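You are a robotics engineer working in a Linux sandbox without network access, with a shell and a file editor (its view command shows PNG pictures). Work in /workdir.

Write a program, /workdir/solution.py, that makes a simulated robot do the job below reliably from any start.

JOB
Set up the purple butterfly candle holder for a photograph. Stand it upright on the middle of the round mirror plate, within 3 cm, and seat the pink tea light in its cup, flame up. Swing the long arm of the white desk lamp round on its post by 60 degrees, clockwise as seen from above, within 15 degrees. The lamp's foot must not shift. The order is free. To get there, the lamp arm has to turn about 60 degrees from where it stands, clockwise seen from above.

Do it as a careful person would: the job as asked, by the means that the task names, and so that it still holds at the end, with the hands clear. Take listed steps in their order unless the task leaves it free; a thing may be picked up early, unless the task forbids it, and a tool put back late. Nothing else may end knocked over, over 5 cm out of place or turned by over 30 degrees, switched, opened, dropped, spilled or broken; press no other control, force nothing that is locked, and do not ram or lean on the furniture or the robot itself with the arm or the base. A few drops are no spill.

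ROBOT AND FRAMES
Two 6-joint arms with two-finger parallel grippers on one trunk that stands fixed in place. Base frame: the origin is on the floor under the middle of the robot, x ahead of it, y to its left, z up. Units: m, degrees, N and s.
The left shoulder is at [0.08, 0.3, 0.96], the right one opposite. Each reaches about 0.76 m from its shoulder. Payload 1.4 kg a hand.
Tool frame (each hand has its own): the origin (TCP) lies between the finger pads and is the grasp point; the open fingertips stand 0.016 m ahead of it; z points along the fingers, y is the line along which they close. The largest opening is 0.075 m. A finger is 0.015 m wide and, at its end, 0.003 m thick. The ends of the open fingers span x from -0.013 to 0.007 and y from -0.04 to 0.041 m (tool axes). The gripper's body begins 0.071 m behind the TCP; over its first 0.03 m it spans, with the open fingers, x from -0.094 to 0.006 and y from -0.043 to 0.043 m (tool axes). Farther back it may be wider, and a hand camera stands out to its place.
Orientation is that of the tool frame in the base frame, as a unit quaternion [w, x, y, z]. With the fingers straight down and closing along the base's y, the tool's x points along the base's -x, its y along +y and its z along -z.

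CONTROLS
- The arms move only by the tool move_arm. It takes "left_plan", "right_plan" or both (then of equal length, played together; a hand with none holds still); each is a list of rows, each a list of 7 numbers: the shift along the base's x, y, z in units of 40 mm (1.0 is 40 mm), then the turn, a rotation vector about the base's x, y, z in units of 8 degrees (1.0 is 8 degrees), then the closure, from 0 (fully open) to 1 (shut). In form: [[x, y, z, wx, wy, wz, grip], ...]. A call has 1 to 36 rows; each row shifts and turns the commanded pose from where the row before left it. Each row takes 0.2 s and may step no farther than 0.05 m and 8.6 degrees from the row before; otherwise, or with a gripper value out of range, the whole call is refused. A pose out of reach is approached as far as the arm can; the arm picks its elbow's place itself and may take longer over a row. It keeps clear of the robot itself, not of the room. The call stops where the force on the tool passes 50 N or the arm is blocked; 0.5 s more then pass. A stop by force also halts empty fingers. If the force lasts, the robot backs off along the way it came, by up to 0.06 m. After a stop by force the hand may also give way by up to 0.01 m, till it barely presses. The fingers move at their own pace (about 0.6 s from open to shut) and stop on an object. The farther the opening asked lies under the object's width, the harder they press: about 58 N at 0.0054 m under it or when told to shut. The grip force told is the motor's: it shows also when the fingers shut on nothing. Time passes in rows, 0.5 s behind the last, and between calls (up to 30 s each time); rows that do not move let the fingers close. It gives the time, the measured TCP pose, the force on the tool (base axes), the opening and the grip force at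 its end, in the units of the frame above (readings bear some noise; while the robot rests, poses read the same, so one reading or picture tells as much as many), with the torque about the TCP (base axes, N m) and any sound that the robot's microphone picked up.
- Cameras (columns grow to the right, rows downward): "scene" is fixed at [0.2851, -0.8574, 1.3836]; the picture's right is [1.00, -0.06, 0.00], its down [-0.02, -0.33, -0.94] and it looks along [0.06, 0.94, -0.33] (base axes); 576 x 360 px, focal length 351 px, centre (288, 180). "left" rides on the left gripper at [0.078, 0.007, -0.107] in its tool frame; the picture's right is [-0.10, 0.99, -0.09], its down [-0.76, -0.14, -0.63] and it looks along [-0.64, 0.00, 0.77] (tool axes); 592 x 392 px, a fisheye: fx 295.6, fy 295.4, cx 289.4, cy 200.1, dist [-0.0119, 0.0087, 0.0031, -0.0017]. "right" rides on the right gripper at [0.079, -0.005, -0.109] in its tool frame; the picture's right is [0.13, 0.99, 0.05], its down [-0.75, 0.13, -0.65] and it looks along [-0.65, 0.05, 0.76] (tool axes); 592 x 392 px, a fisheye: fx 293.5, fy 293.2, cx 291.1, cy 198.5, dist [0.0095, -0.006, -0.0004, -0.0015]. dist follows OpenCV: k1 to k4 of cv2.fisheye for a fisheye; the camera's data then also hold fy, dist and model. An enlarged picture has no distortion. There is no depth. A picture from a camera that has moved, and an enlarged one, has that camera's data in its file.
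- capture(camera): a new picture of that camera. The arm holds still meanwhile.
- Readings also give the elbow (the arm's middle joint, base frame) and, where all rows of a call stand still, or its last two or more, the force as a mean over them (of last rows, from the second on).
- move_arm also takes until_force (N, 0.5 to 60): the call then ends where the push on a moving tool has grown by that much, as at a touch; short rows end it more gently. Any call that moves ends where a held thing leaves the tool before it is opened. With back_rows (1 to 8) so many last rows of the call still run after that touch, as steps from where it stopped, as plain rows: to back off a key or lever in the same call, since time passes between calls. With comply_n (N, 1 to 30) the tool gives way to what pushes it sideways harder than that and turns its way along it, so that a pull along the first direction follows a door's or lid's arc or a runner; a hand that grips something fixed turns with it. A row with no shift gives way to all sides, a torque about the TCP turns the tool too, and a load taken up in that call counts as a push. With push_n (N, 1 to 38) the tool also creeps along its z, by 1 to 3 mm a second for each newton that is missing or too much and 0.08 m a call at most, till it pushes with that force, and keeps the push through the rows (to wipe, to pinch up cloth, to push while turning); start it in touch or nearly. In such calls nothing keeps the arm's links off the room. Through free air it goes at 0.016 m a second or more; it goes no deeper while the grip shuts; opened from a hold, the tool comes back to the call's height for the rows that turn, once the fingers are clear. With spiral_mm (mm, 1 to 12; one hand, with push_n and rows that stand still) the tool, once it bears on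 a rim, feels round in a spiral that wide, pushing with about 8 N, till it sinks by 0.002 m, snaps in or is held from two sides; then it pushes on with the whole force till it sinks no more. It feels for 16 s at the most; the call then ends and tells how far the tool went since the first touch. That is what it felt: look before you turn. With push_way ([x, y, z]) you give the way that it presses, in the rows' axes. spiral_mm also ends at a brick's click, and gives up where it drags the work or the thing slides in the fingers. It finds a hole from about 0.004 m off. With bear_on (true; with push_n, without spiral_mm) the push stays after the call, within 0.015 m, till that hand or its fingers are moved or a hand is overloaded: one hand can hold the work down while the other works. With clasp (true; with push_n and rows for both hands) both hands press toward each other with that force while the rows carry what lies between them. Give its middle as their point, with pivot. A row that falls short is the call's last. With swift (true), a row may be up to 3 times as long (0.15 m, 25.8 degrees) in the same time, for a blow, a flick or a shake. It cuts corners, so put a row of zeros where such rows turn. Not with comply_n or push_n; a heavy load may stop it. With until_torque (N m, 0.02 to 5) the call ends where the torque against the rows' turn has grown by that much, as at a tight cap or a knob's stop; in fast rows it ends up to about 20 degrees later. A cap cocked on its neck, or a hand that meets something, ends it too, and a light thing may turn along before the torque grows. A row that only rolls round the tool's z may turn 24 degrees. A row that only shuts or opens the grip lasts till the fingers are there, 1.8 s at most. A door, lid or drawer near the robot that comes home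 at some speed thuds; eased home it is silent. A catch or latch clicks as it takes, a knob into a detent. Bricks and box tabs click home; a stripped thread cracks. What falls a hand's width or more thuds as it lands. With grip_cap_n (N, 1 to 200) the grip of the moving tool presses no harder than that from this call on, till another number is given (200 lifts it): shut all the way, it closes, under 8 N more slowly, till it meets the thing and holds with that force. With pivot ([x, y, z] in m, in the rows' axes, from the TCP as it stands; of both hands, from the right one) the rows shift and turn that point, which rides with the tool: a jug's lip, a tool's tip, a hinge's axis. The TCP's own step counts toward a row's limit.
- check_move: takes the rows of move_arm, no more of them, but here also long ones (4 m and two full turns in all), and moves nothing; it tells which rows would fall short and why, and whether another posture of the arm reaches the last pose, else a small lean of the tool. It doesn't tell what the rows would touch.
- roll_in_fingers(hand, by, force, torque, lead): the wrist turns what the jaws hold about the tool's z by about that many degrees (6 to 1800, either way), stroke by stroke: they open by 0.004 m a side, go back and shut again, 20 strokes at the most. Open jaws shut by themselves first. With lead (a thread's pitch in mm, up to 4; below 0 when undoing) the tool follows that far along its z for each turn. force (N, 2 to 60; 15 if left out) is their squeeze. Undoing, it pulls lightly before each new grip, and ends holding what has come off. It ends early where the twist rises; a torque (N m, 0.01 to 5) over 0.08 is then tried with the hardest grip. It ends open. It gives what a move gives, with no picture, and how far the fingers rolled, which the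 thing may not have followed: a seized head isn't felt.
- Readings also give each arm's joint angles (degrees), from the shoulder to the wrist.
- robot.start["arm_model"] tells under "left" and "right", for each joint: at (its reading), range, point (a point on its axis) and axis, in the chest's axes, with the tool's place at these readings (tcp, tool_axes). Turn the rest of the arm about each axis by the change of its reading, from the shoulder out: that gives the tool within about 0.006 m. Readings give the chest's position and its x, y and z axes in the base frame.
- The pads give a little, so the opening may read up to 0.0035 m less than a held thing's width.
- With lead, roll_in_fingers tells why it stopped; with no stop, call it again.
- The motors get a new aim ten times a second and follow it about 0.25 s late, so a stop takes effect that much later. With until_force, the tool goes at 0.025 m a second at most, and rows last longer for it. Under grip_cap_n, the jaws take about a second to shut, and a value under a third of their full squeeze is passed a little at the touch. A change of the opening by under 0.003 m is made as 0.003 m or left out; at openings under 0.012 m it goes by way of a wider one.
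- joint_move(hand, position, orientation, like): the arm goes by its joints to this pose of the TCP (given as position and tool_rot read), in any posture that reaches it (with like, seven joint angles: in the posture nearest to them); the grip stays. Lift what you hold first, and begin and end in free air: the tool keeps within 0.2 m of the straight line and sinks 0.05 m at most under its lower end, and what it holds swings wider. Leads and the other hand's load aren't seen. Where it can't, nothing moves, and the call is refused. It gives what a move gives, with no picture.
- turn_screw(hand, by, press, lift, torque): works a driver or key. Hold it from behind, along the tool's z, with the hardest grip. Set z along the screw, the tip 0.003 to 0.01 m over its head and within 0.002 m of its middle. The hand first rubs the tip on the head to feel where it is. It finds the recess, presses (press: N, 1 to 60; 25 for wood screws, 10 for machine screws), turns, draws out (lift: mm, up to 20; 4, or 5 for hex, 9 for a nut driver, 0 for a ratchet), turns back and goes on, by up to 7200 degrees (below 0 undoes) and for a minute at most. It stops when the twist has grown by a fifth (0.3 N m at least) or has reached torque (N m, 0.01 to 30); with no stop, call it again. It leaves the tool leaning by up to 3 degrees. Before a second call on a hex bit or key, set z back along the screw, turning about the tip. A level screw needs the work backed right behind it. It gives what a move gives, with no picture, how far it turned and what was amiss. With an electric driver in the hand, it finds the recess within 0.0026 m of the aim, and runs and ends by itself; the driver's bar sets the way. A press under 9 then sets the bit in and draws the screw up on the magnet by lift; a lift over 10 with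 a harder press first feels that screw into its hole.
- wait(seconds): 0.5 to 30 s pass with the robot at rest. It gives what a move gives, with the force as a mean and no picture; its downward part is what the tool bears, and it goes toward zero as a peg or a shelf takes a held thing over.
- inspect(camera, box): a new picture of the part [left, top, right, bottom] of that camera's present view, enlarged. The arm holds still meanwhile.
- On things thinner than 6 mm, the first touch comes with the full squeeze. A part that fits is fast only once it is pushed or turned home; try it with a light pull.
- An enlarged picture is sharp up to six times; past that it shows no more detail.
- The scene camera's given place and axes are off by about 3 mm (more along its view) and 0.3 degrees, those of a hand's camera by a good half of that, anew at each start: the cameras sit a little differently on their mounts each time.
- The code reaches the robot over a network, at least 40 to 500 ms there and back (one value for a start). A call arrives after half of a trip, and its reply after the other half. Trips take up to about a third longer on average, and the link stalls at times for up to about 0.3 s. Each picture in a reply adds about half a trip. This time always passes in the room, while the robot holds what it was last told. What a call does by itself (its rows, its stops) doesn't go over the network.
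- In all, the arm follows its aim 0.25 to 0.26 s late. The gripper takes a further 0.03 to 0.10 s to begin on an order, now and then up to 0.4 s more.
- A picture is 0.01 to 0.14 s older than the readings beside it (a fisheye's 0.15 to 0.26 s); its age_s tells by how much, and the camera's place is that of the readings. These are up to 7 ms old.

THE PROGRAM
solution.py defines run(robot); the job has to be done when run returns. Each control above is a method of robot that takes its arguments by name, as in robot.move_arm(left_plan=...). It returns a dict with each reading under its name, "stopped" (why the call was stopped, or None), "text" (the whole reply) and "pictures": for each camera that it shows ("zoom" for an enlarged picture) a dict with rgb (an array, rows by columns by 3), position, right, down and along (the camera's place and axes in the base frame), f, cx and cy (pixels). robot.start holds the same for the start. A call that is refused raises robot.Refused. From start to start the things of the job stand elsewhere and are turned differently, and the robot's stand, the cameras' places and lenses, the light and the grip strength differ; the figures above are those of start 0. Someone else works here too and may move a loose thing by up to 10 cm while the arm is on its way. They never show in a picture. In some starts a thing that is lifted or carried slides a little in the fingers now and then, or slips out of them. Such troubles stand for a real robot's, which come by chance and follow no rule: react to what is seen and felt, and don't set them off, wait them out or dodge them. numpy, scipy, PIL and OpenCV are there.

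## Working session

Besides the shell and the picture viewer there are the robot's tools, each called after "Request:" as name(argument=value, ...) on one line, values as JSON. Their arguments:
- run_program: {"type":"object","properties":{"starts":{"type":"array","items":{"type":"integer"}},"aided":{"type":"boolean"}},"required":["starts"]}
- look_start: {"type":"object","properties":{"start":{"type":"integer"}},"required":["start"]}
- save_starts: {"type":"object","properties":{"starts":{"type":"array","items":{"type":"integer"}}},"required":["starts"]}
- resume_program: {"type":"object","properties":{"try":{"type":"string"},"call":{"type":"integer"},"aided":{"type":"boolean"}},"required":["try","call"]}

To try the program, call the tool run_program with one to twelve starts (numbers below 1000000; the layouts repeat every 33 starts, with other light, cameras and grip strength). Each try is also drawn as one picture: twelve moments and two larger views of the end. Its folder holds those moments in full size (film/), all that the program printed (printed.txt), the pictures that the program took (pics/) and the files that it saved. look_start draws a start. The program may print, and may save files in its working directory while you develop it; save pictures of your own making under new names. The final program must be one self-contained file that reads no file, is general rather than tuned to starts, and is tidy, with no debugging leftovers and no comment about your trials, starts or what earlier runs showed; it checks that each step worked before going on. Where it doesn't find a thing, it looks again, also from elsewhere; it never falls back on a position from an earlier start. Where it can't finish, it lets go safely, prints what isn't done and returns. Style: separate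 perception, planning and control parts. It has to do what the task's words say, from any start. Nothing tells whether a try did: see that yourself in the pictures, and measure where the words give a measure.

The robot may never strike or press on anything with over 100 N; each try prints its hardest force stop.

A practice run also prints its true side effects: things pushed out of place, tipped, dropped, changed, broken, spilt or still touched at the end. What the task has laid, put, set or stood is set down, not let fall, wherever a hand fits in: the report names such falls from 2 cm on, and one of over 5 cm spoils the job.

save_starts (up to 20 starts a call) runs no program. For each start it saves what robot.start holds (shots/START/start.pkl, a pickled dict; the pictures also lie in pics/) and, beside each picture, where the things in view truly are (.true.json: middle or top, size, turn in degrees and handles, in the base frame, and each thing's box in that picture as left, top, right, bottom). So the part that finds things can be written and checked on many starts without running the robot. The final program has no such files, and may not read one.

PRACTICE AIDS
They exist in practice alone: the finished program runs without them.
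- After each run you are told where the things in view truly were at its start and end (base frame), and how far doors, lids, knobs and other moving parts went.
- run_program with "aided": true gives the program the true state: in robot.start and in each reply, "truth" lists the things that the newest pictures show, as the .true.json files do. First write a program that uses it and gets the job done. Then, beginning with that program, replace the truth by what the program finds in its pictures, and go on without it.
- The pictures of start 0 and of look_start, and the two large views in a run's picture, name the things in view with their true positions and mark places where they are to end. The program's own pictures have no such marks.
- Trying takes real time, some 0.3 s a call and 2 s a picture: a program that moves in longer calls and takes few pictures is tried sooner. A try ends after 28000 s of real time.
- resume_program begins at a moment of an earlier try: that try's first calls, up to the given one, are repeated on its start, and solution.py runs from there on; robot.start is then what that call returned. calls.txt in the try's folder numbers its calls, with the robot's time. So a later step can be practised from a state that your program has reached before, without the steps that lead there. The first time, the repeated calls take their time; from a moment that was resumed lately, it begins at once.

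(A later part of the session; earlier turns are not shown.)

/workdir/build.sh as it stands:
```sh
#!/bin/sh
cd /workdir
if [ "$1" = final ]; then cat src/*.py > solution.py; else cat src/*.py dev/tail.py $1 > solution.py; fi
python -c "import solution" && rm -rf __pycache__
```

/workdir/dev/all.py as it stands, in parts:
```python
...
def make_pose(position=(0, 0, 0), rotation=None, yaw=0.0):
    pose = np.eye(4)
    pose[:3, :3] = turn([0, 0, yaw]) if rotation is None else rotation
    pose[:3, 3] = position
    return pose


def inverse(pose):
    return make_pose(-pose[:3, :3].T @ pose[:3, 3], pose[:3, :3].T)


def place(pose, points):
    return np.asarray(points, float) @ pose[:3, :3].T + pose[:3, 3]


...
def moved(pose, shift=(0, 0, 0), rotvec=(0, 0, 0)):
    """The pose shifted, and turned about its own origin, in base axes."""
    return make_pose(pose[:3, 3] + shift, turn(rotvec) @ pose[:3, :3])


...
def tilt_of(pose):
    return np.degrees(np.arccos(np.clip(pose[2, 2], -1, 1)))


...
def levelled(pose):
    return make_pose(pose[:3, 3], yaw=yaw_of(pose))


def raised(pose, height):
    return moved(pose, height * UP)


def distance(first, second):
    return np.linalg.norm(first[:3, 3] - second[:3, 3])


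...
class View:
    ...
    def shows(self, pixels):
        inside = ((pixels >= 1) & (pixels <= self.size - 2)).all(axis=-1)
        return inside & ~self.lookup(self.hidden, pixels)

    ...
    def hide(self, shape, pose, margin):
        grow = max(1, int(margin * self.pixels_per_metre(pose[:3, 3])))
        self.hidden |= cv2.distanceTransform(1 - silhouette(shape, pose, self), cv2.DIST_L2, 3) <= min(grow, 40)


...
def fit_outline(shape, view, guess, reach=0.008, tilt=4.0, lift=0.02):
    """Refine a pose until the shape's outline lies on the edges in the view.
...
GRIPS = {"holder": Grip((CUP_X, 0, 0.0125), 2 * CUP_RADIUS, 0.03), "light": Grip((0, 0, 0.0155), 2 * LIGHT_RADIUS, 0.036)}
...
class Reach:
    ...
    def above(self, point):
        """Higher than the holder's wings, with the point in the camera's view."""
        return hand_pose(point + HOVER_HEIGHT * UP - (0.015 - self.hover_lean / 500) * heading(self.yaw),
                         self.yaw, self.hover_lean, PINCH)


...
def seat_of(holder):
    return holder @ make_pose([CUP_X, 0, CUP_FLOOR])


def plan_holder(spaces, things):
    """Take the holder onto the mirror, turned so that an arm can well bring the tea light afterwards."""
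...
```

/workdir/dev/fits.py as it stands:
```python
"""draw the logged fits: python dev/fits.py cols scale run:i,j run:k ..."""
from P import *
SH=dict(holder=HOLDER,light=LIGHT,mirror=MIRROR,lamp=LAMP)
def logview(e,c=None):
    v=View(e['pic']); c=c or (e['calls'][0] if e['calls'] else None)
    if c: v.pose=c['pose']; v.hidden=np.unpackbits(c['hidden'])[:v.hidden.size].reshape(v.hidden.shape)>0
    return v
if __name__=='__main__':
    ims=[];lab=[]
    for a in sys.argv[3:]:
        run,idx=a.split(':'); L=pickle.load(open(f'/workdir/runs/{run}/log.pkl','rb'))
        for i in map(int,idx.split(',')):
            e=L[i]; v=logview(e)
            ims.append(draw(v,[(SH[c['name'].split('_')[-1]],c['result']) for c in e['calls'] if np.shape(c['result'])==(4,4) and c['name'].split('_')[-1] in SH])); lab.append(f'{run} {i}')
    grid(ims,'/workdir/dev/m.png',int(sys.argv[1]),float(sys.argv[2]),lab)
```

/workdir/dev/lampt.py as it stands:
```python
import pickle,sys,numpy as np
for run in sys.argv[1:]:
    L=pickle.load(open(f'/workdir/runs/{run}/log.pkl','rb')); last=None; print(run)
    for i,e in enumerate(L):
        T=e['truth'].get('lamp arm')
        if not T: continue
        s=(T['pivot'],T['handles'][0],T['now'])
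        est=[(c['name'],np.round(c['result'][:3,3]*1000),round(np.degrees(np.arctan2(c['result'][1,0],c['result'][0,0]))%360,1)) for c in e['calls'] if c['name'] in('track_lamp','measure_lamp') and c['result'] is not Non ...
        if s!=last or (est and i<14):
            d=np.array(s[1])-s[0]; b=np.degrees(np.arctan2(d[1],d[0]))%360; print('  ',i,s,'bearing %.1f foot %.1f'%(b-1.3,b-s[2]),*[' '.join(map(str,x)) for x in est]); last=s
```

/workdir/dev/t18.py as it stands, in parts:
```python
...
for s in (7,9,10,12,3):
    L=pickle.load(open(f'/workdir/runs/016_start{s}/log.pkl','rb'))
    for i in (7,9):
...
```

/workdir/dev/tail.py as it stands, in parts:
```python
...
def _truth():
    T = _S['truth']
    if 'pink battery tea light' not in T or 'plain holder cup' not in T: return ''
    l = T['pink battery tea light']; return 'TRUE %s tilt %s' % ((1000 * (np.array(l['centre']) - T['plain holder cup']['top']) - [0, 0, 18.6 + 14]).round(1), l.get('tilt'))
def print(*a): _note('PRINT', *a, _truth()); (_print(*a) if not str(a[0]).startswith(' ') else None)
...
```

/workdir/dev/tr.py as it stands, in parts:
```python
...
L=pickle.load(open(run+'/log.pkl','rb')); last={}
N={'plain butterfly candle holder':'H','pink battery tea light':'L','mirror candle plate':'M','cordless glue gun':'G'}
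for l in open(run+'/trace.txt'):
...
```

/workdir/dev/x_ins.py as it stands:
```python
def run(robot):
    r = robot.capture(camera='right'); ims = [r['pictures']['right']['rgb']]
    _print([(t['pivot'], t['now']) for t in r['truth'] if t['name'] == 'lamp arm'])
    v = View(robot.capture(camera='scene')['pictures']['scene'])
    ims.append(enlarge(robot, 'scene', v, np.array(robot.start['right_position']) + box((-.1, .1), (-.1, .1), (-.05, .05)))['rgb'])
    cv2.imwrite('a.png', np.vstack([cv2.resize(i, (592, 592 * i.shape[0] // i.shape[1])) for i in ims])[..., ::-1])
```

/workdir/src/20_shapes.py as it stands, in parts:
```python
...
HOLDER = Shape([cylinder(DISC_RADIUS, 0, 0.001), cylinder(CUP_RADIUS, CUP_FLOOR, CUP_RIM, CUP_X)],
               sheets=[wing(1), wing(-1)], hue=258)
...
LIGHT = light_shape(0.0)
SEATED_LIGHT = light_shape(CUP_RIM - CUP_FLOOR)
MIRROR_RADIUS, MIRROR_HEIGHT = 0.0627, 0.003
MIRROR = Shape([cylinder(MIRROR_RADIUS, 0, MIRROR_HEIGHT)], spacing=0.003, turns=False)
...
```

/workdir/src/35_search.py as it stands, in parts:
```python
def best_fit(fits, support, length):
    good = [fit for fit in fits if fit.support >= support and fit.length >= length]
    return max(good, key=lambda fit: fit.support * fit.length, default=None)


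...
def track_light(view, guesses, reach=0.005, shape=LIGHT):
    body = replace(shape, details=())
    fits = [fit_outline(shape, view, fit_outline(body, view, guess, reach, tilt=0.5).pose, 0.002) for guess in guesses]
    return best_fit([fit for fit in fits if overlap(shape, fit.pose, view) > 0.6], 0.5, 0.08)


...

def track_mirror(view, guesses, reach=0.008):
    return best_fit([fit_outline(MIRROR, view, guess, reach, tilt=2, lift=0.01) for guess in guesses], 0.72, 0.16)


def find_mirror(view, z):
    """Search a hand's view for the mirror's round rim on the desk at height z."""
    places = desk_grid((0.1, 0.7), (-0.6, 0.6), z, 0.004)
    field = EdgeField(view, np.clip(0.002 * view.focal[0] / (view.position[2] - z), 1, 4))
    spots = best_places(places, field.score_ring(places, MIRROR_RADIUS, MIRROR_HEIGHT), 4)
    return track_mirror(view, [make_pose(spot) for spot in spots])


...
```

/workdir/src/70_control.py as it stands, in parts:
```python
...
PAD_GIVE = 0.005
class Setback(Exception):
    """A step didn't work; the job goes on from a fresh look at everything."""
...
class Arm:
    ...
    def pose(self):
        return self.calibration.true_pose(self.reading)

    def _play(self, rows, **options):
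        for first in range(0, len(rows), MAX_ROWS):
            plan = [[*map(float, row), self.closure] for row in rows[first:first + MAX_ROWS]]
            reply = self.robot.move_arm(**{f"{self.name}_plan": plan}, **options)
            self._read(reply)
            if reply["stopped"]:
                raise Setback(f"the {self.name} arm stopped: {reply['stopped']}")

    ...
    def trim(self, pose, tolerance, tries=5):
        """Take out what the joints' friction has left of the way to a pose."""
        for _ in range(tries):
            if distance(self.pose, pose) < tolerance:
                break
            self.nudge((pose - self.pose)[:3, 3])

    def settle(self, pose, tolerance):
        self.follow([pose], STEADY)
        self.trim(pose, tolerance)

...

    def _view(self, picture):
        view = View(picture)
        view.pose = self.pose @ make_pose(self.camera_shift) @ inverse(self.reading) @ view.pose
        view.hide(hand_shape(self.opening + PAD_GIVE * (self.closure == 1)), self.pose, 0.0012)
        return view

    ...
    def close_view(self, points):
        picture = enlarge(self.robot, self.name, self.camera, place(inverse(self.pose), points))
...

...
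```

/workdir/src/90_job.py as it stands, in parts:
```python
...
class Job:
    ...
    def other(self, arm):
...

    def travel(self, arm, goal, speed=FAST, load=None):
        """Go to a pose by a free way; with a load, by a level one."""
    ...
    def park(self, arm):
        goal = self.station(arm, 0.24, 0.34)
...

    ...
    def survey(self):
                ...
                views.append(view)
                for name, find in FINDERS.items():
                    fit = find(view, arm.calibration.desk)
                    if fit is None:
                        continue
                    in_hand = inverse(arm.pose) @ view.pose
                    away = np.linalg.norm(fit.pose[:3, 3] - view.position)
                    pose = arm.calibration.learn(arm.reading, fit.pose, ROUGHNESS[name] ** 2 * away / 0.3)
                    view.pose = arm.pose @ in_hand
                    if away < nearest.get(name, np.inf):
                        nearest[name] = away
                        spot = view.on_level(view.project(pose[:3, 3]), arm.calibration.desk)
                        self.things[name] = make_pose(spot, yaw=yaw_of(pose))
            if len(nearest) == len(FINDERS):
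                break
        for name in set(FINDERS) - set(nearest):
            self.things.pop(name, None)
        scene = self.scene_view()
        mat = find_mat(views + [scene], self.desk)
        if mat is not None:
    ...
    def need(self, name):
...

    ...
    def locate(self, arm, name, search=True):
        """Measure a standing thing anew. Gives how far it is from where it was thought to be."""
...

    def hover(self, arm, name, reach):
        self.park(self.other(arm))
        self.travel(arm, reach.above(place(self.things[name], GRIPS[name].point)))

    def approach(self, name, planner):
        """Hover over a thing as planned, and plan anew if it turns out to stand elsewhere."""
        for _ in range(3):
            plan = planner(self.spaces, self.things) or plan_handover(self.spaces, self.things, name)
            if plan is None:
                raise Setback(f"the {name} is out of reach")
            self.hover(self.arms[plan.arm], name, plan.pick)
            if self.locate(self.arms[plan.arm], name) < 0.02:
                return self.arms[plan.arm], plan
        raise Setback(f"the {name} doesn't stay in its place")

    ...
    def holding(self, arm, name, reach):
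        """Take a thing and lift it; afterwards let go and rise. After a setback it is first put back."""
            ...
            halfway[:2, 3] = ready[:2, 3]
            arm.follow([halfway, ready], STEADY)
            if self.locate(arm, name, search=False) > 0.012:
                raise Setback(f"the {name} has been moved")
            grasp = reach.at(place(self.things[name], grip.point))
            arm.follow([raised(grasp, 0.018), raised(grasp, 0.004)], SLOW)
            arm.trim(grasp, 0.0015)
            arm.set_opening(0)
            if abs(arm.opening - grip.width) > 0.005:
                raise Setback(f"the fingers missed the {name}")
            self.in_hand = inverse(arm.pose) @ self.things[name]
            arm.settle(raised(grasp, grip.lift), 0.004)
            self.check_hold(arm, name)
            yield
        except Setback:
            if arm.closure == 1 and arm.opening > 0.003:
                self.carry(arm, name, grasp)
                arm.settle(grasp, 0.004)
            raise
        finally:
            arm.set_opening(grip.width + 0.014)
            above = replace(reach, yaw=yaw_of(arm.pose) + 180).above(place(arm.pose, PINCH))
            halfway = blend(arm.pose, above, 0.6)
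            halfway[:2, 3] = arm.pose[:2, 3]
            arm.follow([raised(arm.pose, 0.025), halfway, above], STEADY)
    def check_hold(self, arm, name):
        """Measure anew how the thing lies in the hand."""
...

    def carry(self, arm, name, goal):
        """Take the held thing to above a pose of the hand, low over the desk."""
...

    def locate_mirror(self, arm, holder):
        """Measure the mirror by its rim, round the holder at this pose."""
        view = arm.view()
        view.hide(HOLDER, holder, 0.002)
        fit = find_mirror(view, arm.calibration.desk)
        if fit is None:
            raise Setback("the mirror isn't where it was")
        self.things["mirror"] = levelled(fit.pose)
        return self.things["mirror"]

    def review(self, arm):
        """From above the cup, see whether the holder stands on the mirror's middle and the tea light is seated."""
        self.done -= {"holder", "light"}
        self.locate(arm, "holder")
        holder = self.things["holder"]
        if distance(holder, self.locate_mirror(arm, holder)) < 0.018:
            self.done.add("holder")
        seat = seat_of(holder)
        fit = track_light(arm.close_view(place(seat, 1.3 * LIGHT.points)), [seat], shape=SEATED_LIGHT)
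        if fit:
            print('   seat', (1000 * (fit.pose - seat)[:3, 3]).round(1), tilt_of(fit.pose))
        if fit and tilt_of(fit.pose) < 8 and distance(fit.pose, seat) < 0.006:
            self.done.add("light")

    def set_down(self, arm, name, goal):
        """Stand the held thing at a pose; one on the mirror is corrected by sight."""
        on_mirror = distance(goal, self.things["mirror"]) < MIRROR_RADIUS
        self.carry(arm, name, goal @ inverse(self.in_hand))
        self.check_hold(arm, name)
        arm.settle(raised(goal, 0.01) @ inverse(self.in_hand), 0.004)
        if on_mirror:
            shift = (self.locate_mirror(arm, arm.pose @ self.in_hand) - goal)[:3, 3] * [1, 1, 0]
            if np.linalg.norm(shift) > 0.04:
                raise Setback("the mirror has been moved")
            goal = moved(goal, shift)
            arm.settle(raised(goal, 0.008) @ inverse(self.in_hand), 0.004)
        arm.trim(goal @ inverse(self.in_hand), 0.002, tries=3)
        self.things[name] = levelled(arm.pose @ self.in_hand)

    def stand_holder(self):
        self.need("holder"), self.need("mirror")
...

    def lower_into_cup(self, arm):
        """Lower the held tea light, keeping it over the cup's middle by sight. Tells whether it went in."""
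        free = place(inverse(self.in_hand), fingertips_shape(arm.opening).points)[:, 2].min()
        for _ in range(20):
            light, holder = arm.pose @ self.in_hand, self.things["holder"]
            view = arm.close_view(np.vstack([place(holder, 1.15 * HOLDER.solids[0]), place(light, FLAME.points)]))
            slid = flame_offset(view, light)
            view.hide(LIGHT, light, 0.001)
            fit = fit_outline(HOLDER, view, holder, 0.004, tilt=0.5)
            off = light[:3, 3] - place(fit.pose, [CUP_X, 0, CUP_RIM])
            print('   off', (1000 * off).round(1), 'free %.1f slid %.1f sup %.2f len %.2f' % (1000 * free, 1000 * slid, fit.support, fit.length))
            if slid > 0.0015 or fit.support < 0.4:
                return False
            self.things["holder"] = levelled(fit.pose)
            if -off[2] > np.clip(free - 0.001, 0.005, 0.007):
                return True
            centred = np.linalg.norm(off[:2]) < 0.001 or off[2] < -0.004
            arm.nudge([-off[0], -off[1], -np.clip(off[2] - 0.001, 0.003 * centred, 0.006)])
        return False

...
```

```bash
cd /workdir && python dev/tr.py 017_start0 85 160 | cut -c1-200; python dev/lampt.py 017_start0 017_start6 017_start9; grep PRINT runs/017_start{6,9}/trace.txt | cut -d: -f2-
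```

```text
 85 #38 l holding>set_opening 3 [225.4 -61.1 904.2] w63
 88 #39 l holding 9 [254.6 -58.9 804.6] w63
 88 track_holder 14 0.1s [251.8 -65.7 759.4] yaw 1.8 tilt 1.1 sup 0.85 len 0.48
 90 #41 l holding 6 [260.1 -64.5 788.1] w63
 91 #42 l holding>trim>nudge 3 [257.8 -60.6 780.6] w63
 92 #43 l holding>trim>nudge 2 [258. -59.8 780.6] w63
 94 #44 l holding>trim>nudge 2 [258.8 -61.9 782.8] w63
 96 #45 l holding>set_opening 3 [258.6 -61.8 782.8] w43
 97 #46 l holding>settle 3 [255.2 -58.5 800.8] w43
 99 #47 l holding>settle>trim>nudge 4 [258.5 -62.1 813.1] w43
 99 #48 pic 15 l holding>check_hold TRUE H [249 -65 842] y-1.0 t1
 99 track_holder 15 0.1s [251.7 -67. 789.8] yaw 1.6 tilt 2.1 sup 0.79 len 0.46
 102 #49 l set_down>carry>travel 12 [299.3 101.2 816.5] w42
 102 #50 pic 16 l set_down>check_hold TRUE H [286  95 848] y20.0 t2
 102 track_holder 16 0.1s [294.5 92.2 794.4] yaw 22.8 tilt 1.6 sup 0.68 len 0.40
 104 #51 l set_down>settle 3 [303.7 104.8 793.2] w42
 106 #52 l set_down>settle>trim>nudge 3 [299.7 106.2 786.] w42
 106 #53 pic 17 l set_down>locate_mirror>view TRUE H [286  99 818] y24.0 t3
 106 find_mirror 17 0.6s None
 108 #54 l holding>carry>settle 3 [295.1 108.2 802.1] w42
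 109 #55 l holding>carry>settle>trim>nudge 3 [299.1 106.6 810.] w42
 112 #56 l holding>carry>travel 12 [260.4 -63.5 818.8] w42
 114 #57 l holding>settle 4 [259. -62.7 784.4] w42
 115 #58 l holding>set_opening 3 [259. -62.6 784.] w57
 118 #59 l holding 11 [241. -59.2 903.3] w57
 118 PRINT Setback: the mirror isn't where it was. TRUE [-20. 400. -17.6] tilt 0
 122 #60 l survey>travel 17 [247. 170.8 1005.2] w57
 126 #61 r survey>travel 12 [252.2 -170.1 998.3] w75
 126 #62 pic 18 l survey>view TRUE H [247 -63 812] y-11.0 t0
 126 find_holder 18 0.3s [266.5 -64.1 758.2] yaw -5.0 tilt 1.4 sup 0.77 len 0.42
 126 find_mirror 18 0.6s [303. 89.3 756.] yaw 0.0 tilt 0.5 sup 0.99 len 0.40
 126 find_light 18 0.1s [231.2 333.2 757.1] yaw -0.0 tilt 2.0 sup 0.67 len 0.18
 126 find_holder 19 0.3s [235.2 -62.3 756.9] yaw -13.1 tilt 1.5 sup 0.88 len 0.42
 126 find_mirror 19 0.6s [285.2 88.4 758.8] yaw -0.0 tilt 2.0 sup 0.79 len 0.32
 126 find_light 19 0.1s [231.3 350.6 750.1] yaw 0.0 tilt 1.3 sup 0.76 len 0.13
 126 find_mat [590. 310. 757.4] yaw 90.0 tilt 0.0
 126 spot_lamp 20 0.3s [896. 188. 757.4] yaw 159.0 tilt 0.0
 126 measure_lamp 21 0.8s [883.4 162.3 765.1] yaw 160.5 tilt 0.2 sup 0.88 len 1.78
 126 plan_holder left lean 12 yaws -13 30 hover 0 cost 1.9 goal [302.1 89.9 761.4] yaw 30.0 tilt 0.0
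 135 #66 r approach>hover>park>travel 12 [245.7 -342.9 1001.] w75
 139 #67 l approach>hover>travel 17 [228.8 -48.1 911.] w57
 139 find_holder 22 0.3s [249.9 -66.2 759.] yaw -8.5 tilt 0.6 sup 0.90 len 0.53
 139 track_holder 23 0.1s [250. -66. 759.3] yaw -8.4 tilt 0.5 sup 0.88 len 0.52
 142 #70 l holding>set_opening 3 [228.7 -48.3 911.] w63
 144 #71 l holding 9 [253.5 -63.2 809.5] w63
 144 track_holder 24 0.1s [250.2 -64.4 759.1] yaw -8.4 tilt 0.7 sup 0.81 len 0.49
 146 #73 l holding 6 [258.9 -62.6 787.4] w63
 148 #74 l holding>trim>nudge 2 [255.5 -60.1 782.5] w63
 150 #75 l holding>set_opening 3 [255.6 -59.9 782.2] w43
 152 #76 l holding>settle 3 [251.4 -54.1 797.6] w43
 154 #77 l holding>settle>trim>nudge 4 [258.4 -64. 819.4] F[-6.4, 8.0, -0.6] w28 stopped in row 4 (left hand): the held thing left the tool; the commanded pose is now the measured one stopped in row 4
 156 #78 l holding>carry>travel 11 [255.6 -59.8 815.4] w0
 158 #79 l holding>settle 3 [258.5 -64.7 795.1] w0
 159 #80 l holding>settle>trim>nudge 4 [255. -59.8 781.8] w0
017_start0
   0 ([0.872, 0.153, 1.17], [0.669, -0.015, 1.177], 50.0) bearing 218.3 foot 169.6
   5 ([0.872, 0.153, 1.17], [0.669, -0.015, 1.177], 50.0) bearing 218.3 foot 169.6 measure_lamp [888. 169. 761.] 218.8
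   6 ([0.872, 0.153, 1.17], [0.669, -0.015, 1.177], 50.0) bearing 218.3 foot 169.6 track_lamp [860. 157. 740.] 219.8
   7 ([0.872, 0.153, 1.17], [0.616, 0.088, 1.177], 24.7) bearing 192.9 foot 169.5
   8 ([0.872, 0.153, 1.17], [0.616, 0.088, 1.177], 24.7) bearing 192.9 foot 169.5 measure_lamp [885. 166. 763.] 192.9
   9 ([0.872, 0.153, 1.17], [0.616, 0.088, 1.177], 24.7) bearing 192.9 foot 169.5 track_lamp [875. 128. 751.] 194.6
   10 ([0.872, 0.153, 1.17], [0.623, 0.241, 1.177], -9.0) bearing 159.2 foot 169.5
   11 ([0.872, 0.153, 1.17], [0.623, 0.241, 1.177], -9.0) bearing 159.2 foot 169.5 measure_lamp [884. 163. 765.] 160.3
017_start6
   0 ([0.892, 0.084, 1.164], [0.689, -0.085, 1.171], 50.0) bearing 218.5 foot 169.8
   5 ([0.892, 0.084, 1.164], [0.689, -0.085, 1.171], 50.0) bearing 218.5 foot 169.8 measure_lamp [896.  90. 750.] 219.7
   6 ([0.892, 0.084, 1.164], [0.689, -0.085, 1.171], 50.0) bearing 218.5 foot 169.8 track_lamp [923.  54. 765.] 220.0
   7 ([0.892, 0.085, 1.164], [0.628, 0.061, 1.171], 15.7) bearing 183.9 foot 169.5
   8 ([0.892, 0.085, 1.164], [0.628, 0.061, 1.171], 15.7) bearing 183.9 foot 169.5 measure_lamp [895.  91. 750.] 186.2
   9 ([0.892, 0.085, 1.164], [0.628, 0.061, 1.171], 15.7) bearing 183.9 foot 169.5 track_lamp [888.  84. 729.] 183.5
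   10 ([0.892, 0.085, 1.164], [0.643, 0.175, 1.171], -9.6) bearing 158.8 foot 169.7
   11 ([0.892, 0.085, 1.164], [0.643, 0.175, 1.171], -9.6) bearing 158.8 foot 169.7 measure_lamp [895.  91. 750.] 160.5
017_start9
   0 ([0.912, 0.011, 1.173], [0.698, -0.144, 1.18], 50.0) bearing 214.6 foot 165.9
   5 ([0.912, 0.011, 1.173], [0.698, -0.144, 1.18], 50.0) bearing 214.6 foot 165.9 measure_lamp [913.  15. 761.] 215.7
   6 ([0.912, 0.011, 1.173], [0.698, -0.144, 1.18], 50.0) bearing 214.6 foot 165.9 track_lamp [906.  17. 764.] 215.5
   7 ([0.912, 0.011, 1.173], [0.647, 0.006, 1.18], 15.0) bearing 179.8 foot 166.1
   8 ([0.912, 0.011, 1.173], [0.647, 0.006, 1.18], 15.0) bearing 179.8 foot 166.1 measure_lamp [915.  18. 759.] 179.9
   9 ([0.912, 0.011, 1.173], [0.647, 0.006, 1.18], 15.0) bearing 179.8 foot 166.1 track_lamp [907.   6. 742.] 180.6
   10 ([0.912, 0.011, 1.173], [0.668, 0.112, 1.18], -8.5) bearing 156.2 foot 166.0
   11 ([0.912, 0.011, 1.173], [0.668, 0.112, 1.18], -8.5) bearing 156.2 foot 166.0 measure_lamp [916.  19. 758.] 155.1
   10 PRINT    lamp missing -60.0 0.0 TRUE [ 68.  512.  -17.6] tilt 0
   45 PRINT    lamp missing -26.474735246477735 0.0011715542106705132 TRUE [ 68.  512.  -17.6] tilt 0
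   71 PRINT    lamp missing -0.8577010156919869 0.0008614401727362567 TRUE [ 68.  512.  -17.6] tilt 0
  118 PRINT Setback: the mirror isn't where it was. TRUE [  6.  453.  -17.6] tilt 0
  197 PRINT    off [-0.2 -0.5  8.1] free 7.8 slid 0.3 sup 0.68 len 0.27 TRUE [-1.  -1.  10.4] tilt 1
  200 PRINT    off [ 1.8 -1.9  6.1] free 7.8 slid 1.0 sup 0.68 len 0.27 TRUE [-1.  -2.   6.4] tilt 1
  201 PRINT    off [-3.1  1.5 -1.6] free 7.8 slid 0.2 sup 0.68 len 0.28 TRUE [-4.   1.   0.4] tilt 1
  202 PRINT    off [-2.   0.3 -1.3] free 7.8 slid 0.2 sup 0.67 len 0.27 TRUE [-3.   0.   0.4] tilt 1
  204 PRINT    off [-0.2 -1.  -1.7] free 7.8 slid 0.4 sup 0.67 len 0.28 TRUE [-2.  -1.   0.4] tilt 1
  205 PRINT    off [-0.5 -1.2 -1.8] free 7.8 slid 0.2 sup 0.65 len 0.27 TRUE [-2.  -1.   0.4] tilt 1
  206 PRINT    off [-0.6 -1.2 -1.7] free 7.8 slid 0.1 sup 0.67 len 0.28 TRUE [-1.   0.   0.4] tilt 1
  208 PRINT    off [-0.6 -1.2 -1.7] free 7.8 slid 0.0 sup 0.67 len 0.27 TRUE [-1.   0.   0.4] tilt 1
  209 PRINT    off [ 0.3 -0.2 -1.8] free 7.8 slid 0.2 sup 0.66 len 0.27 TRUE [-1.   0.  -0.6] tilt 1
  211 PRINT    off [ 0.8 -0.3 -4.4] free 7.8 slid 0.1 sup 0.66 len 0.28 TRUE [-1.   0.  -2.6] tilt 1
  212 PRINT    off [ 0.8 -0.7 -5.7] free 7.8 slid 0.5 sup 0.63 len 0.27 TRUE [ 0.  -1.  -3.6] tilt 2
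  213 PRINT    off [-0.1  0.4 -8. ] free 7.8 slid 0.2 sup 0.63 len 0.27 TRUE [-2.   0.  -5.6] tilt 1
  218 PRINT    seat [ 0.2  1.1 -1.8] 0.3587882941571037 TRUE [  0.    1.  -13.6] tilt 0
  225 PRINT Not done: set() TRUE [  0.    1.  -13.6] tilt 0
   12 PRINT    lamp missing -60.0 0.0 TRUE [ 41.  381.  -17.6] tilt 0
   51 PRINT    lamp missing -24.205960542917552 0.003472351801263318 TRUE [ 41.  381.  -17.6] tilt 0
   83 PRINT    lamp missing 0.6212838045668434 0.0051494804518441035 TRUE [ 41.  381.  -17.6] tilt 0
  165 PRINT    off [-1.1  3.2  8. ] free 7.8 slid 0.5 sup 0.70 len 0.28 TRUE [-1.   2.   9.4] tilt 1
  168 PRINT    off [ 1.5 -2.4  4.6] free 7.8 slid 0.1 sup 0.66 len 0.27 TRUE [ 0.  -3.   6.4] tilt 1
  169 PRINT    off [-0.1 -1.8  1.7] free 7.8 slid 0.4 sup 0.67 len 0.28 TRUE [-1.  -2.   3.4] tilt 1
  172 PRINT    off [-1.1 -0.1  0.4] free 7.8 slid 0.5 sup 0.64 len 0.27 TRUE [-2.  -1.   2.4] tilt 1
  173 PRINT    off [-1.4 -0.6  0.4] free 7.8 slid 0.2 sup 0.66 len 0.28 TRUE [-2.  -1.   2.4] tilt 1
  175 PRINT    off [-1.2 -0.6  1. ] free 7.8 slid 0.1 sup 0.64 len 0.27 TRUE [-2.  -1.   2.4] tilt 1
  177 PRINT    off [0.2 0.5 0.9] free 7.8 slid 0.0 sup 0.66 len 0.27 TRUE [-1.   0.   2.4] tilt 1
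  179 PRINT    off [ 1.4 -1.2 -0.9] free 7.8 slid 0.2 sup 0.63 len 0.26 TRUE [ 1.  -1.   0.4] tilt 1
  181 PRINT    off [-0.5  1.1 -2.6] free 7.8 slid 0.2 sup 0.62 len 0.26 TRUE [-1.   1.  -0.6] tilt 1
  183 PRINT    off [ 0.3 -0.1 -2.8] free 7.8 slid 0.3 sup 0.64 len 0.26 TRUE [-1.   0.  -0.6] tilt 1
  185 PRINT    off [ 0.9  0.1 -3.9] free 7.8 slid 0.2 sup 0.63 len 0.26 TRUE [ 0.   0.  -2.6] tilt 1
  187 PRINT    off [ 0.7  0.  -5.4] free 7.8 slid 0.1 sup 0.62 len 0.26 TRUE [ 0.   0.  -3.6] tilt 1
  189 PRINT    off [ 1.3 -0.3 -7.3] free 7.8 slid 0.4 sup 0.61 len 0.26 TRUE [ 0.   0.  -5.6] tilt 2
  194 PRINT    seat [ 0.6 -1.  -1.5] 1.075731740543304 TRUE [  0.   -1.  -13.6] tilt 0
  204 PRINT Not done: set() TRUE [  0.   -1.  -13.6] tilt 0
```

View /workdir/runs/017_start0/film.png

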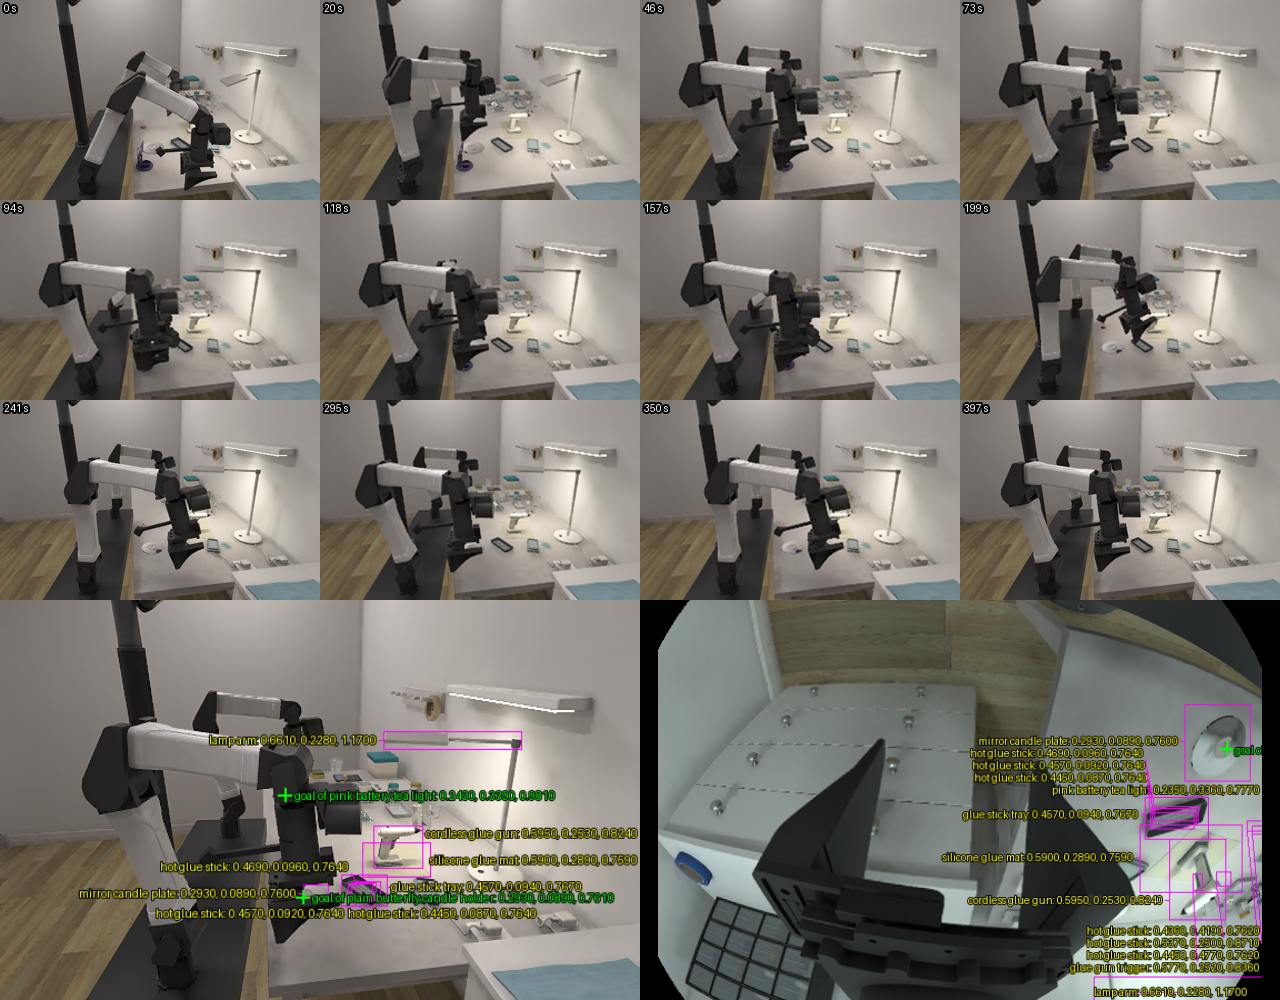

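```bash
cd /workdir && grep -h "find_mirror" runs/017_start{6,9}/trace.txt; cd dev; python fits.py 3 1.0 017_start0:17 017_start6:17 017_start9:17
```

```text
   10      find_mirror 2 0.7s [327.2  22.7 746.1] yaw -0.0 tilt 2.8 sup 0.98 len 0.39
   10      find_mirror 3 0.5s [316.   32.1 753.4] yaw 0.0 tilt 1.1 sup 0.98 len 0.39
  102      find_mirror 19 0.6s None
  124      find_mirror 20 0.5s [333.1  26.5 745.7] yaw -0.0 tilt 2.1 sup 1.00 len 0.40
  124      find_mirror 21 0.6s [323.8  30.2 745.8] yaw -0.0 tilt 1.8 sup 0.75 len 0.30
  154      find_mirror 29 0.6s [332.8  21.7 750.3] yaw 0.0 tilt 1.1 sup 0.87 len 0.26
  165      find_mirror 32 0.6s [335.5  24.  749.9] yaw -0.0 tilt 1.2 sup 0.84 len 0.30
  218      find_mirror 56 0.5s [351.3  19.8 750.4] yaw -0.0 tilt 1.9 sup 0.89 len 0.32
   12      find_mirror 2 0.6s [277.7 -28.5 756.3] yaw 0.0 tilt 1.8 sup 0.99 len 0.40
   12      find_mirror 3 0.6s [288.3 -29.7 762.1] yaw -0.0 tilt 0.5 sup 0.99 len 0.40
  113      find_mirror 17 0.6s [278.1 -27.3 762. ] yaw 0.0 tilt 2.1 sup 0.95 len 0.23
  127      find_mirror 20 0.5s [278.8 -27.3 761.4] yaw 0.0 tilt 1.3 sup 0.91 len 0.32
  194      find_mirror 45 0.6s [290.3 -33.1 762.5] yaw 0.0 tilt 0.8 sup 0.89 len 0.32
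```

View /workdir/dev/m.png

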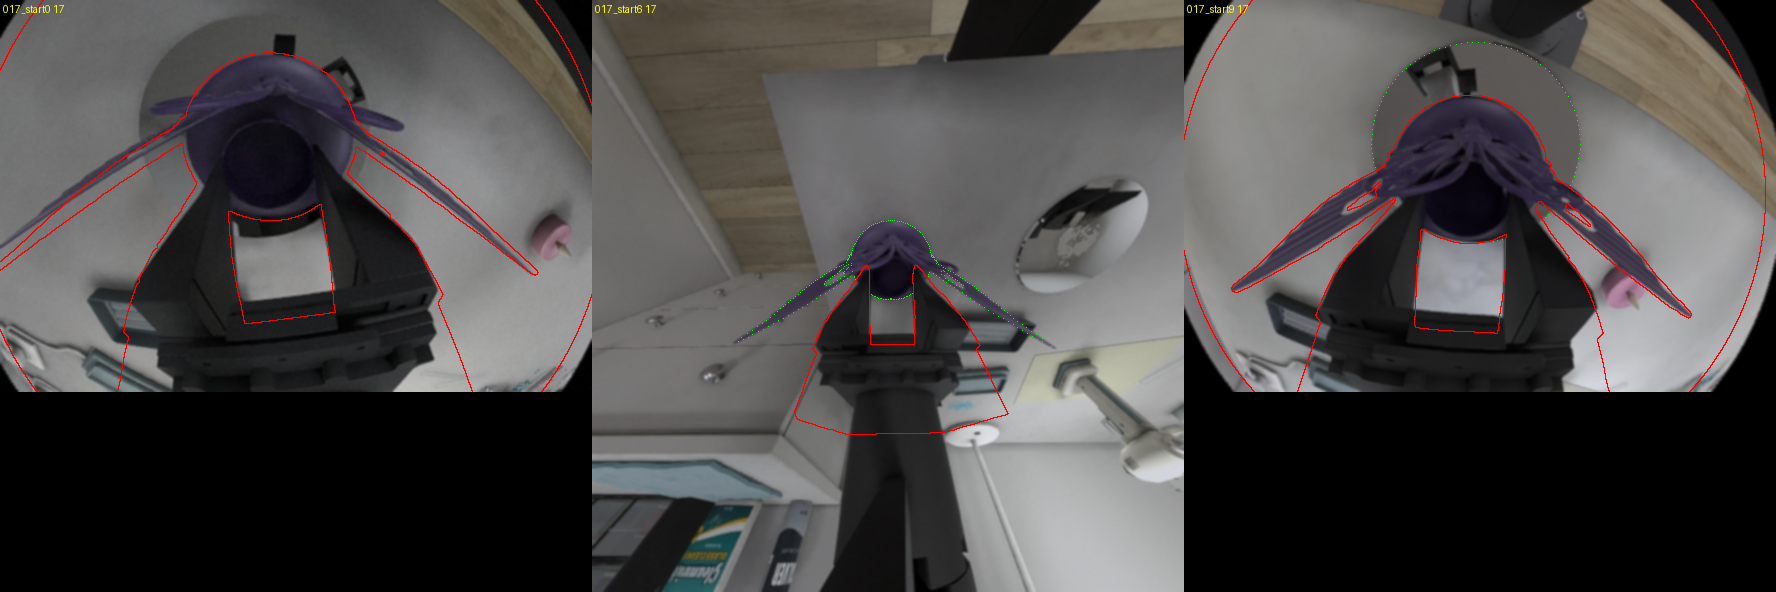

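```bash
cd /workdir && python - <<'E'
p='src/70_control.py'; s=open(p).read()
s=s.replace('''    def _view(self, picture):''','''    def holds(self, width):
        """Whether the shut fingers have come to rest on something of this width."""
        self._play([np.zeros(6)])
        return self.closure == 1 and abs(self.opening - width) < PAD_GIVE

    def _view(self, picture):''')
open(p,'w').write(s)

p='src/35_search.py'; s=open(p).read()
s=s.replace('''def track_mirror(view, guesses, reach=0.008):
    return best_fit([fit_outline(MIRROR, view, guess, reach, tilt=2, lift=0.01) for guess in guesses], 0.72, 0.16)''','''def track_mirror(view, guesses, support=0.55):
    return best_fit([fit_outline(MIRROR, view, guess, tilt=2, lift=0.01) for guess in guesses], support, 0.16)''')
s=s.replace("return track_mirror(view, [make_pose(spot) for spot in spots])","return track_mirror(view, [make_pose(spot) for spot in spots], support=0.72)")
open(p,'w').write(s)

p='src/90_job.py'; s=open(p).read()
s=s.replace('''            if abs(arm.opening - grip.width) > 0.005:
''','''            if not arm.holds(grip.width):
''')
s=s.replace('''            if arm.closure == 1 and arm.opening > 0.003:
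''','''            if arm.holds(grip.width):
''')
s=s.replace('''                    view.pose = arm.pose @ in_hand
''','''                    view.pose = arm.pose @ in_hand
                    if name == "holder":
                        view.hide(HOLDER, pose, 0.002)
''')
a=s.index('    def locate_mirror'); b=s.index('    def lower_into_cup')
s=s[:a]+'''    def locate_mirror(self, arm, holder):
        """Measure the mirror anew, round the holder at this pose. Tells whether enough of its rim shows."""
        view = arm.view()
        view.hide(HOLDER, holder, 0.002)
        fit = find_mirror(view, arm.calibration.desk) or track_mirror(view, [self.things["mirror"]])
        if fit:
            self.things["mirror"] = levelled(fit.pose)
        return fit is not None

    def review(self, arm):
        """From above the cup, see whether the holder stands on the mirror's middle and the tea light is seated."""
        self.done -= {"holder", "light"}
        self.locate(arm, "holder")
        holder = self.things["holder"]
        if self.locate_mirror(arm, holder) and distance(holder, self.things["mirror"]) < 0.018:
            self.done.add("holder")
        seat = seat_of(holder)
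        fit = track_light(arm.close_view(place(seat, 1.3 * LIGHT.points)), [seat], shape=SEATED_LIGHT)
        if fit:
            print('   seat', (1000 * (fit.pose - seat)[:3, 3]).round(1), tilt_of(fit.pose))
        if fit and tilt_of(fit.pose) < 8 and distance(fit.pose, seat) < 0.006:
            self.done.add("light")

    def set_down(self, arm, name, goal):
        """Stand the held thing at a pose; one on the mirror is corrected by sight."""
        on_mirror = distance(goal, self.things["mirror"]) < MIRROR_RADIUS
        self.carry(arm, name, goal @ inverse(self.in_hand))
        self.check_hold(arm, name)
        arm.settle(raised(goal, 0.01) @ inverse(self.in_hand), 0.004)
        if on_mirror and self.locate_mirror(arm, arm.pose @ self.in_hand):
            if distance(goal, self.things["mirror"]) > 0.04:
                raise Setback("the mirror has been moved")
            goal = moved(goal, (self.things["mirror"] - goal)[:3, 3] * [1, 1, 0])
            arm.trim(raised(goal, 0.008) @ inverse(self.in_hand), 0.004)
        arm.trim(goal @ inverse(self.in_hand), 0.002, tries=3)
        self.things[name] = levelled(arm.pose @ self.in_hand)

    def stand_holder(self):
        self.need("holder"), self.need("mirror")
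        if plan := plan_holder(self.spaces, self.things):
            self.hover(self.arms[plan.arm], plan.put, plan.goal[:3, 3])
            self.locate_mirror(self.arms[plan.arm], self.things["holder"])
        arm, plan = self.approach("holder", plan_holder)
        with self.holding(arm, "holder", plan.pick):
            self.set_down(arm, "holder", plan.goal)
        self.review(arm)

'''+s[b:]
s=s.replace('''    def hover(self, arm, name, reach):
        self.park(self.other(arm))
        self.travel(arm, reach.above(place(self.things[name], GRIPS[name].point)))
''','''    def hover(self, arm, reach, point):
        self.park(self.other(arm))
        self.travel(arm, reach.above(point))
''').replace("self.hover(self.arms[plan.arm], name, plan.pick)","self.hover(self.arms[plan.arm], plan.pick, place(self.things[name], GRIPS[name].point))")
open(p,'w').write(s)
E
./build.sh
cat > dev/res.py <<'E'
"""summary of runs: python dev/res.py 018"""
import glob,sys,pickle,re,numpy as np
for pre in sys.argv[1:]:
  for d in sorted(glob.glob(f'/workdir/runs/{pre}_*'),key=lambda d:int(d.split('start')[1])):
    t=open(d+'/trace.txt').read(); L=pickle.load(open(d+'/log.pkl','rb')); o=d.split('/')[-1]
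    A=[e['truth']['lamp arm'] for e in L if 'lamp arm' in e['truth']]
    if A:
        T=L[-1]['truth']; g=lambda n:np.array(T[n].get('centre',T[n].get('top')))
        fo=lambda a:np.degrees(np.arctan2(*(np.array(a['handles'][0])-a['pivot'])[1::-1]))%360-a['now']
        o+=' lamp %.0f foot %.0fmm %.1fdeg H-M %.0f L-C %s'%(A[-1]['now']-50,1000*np.linalg.norm(np.subtract(A[-1]['pivot'],A[0]['pivot'])),fo(A[-1])-fo(A[0]),1000*np.linalg.norm((g('plain butterfly candle holder')-g('mirror candle plate'))[:2]),(1000*(g('pink battery tea light')-g('plain holder cup'))).round())
    F=[np.linalg.norm(eval(m)) for m in re.findall(r' F (\[[^\]]*\])',t)]
    print(o,'steps',t.count(' off '),'Fmax %.0f'%max(F),'oor',t.count('hand out of reach'),'None:',' '.join(re.findall(r'((?:track|measure)_\w+ \d+) \S+ None',t)),*re.findall(r'seat (\[[^\]]*\] \d+\.\d)',t))
E
```

```text
(no output)
```

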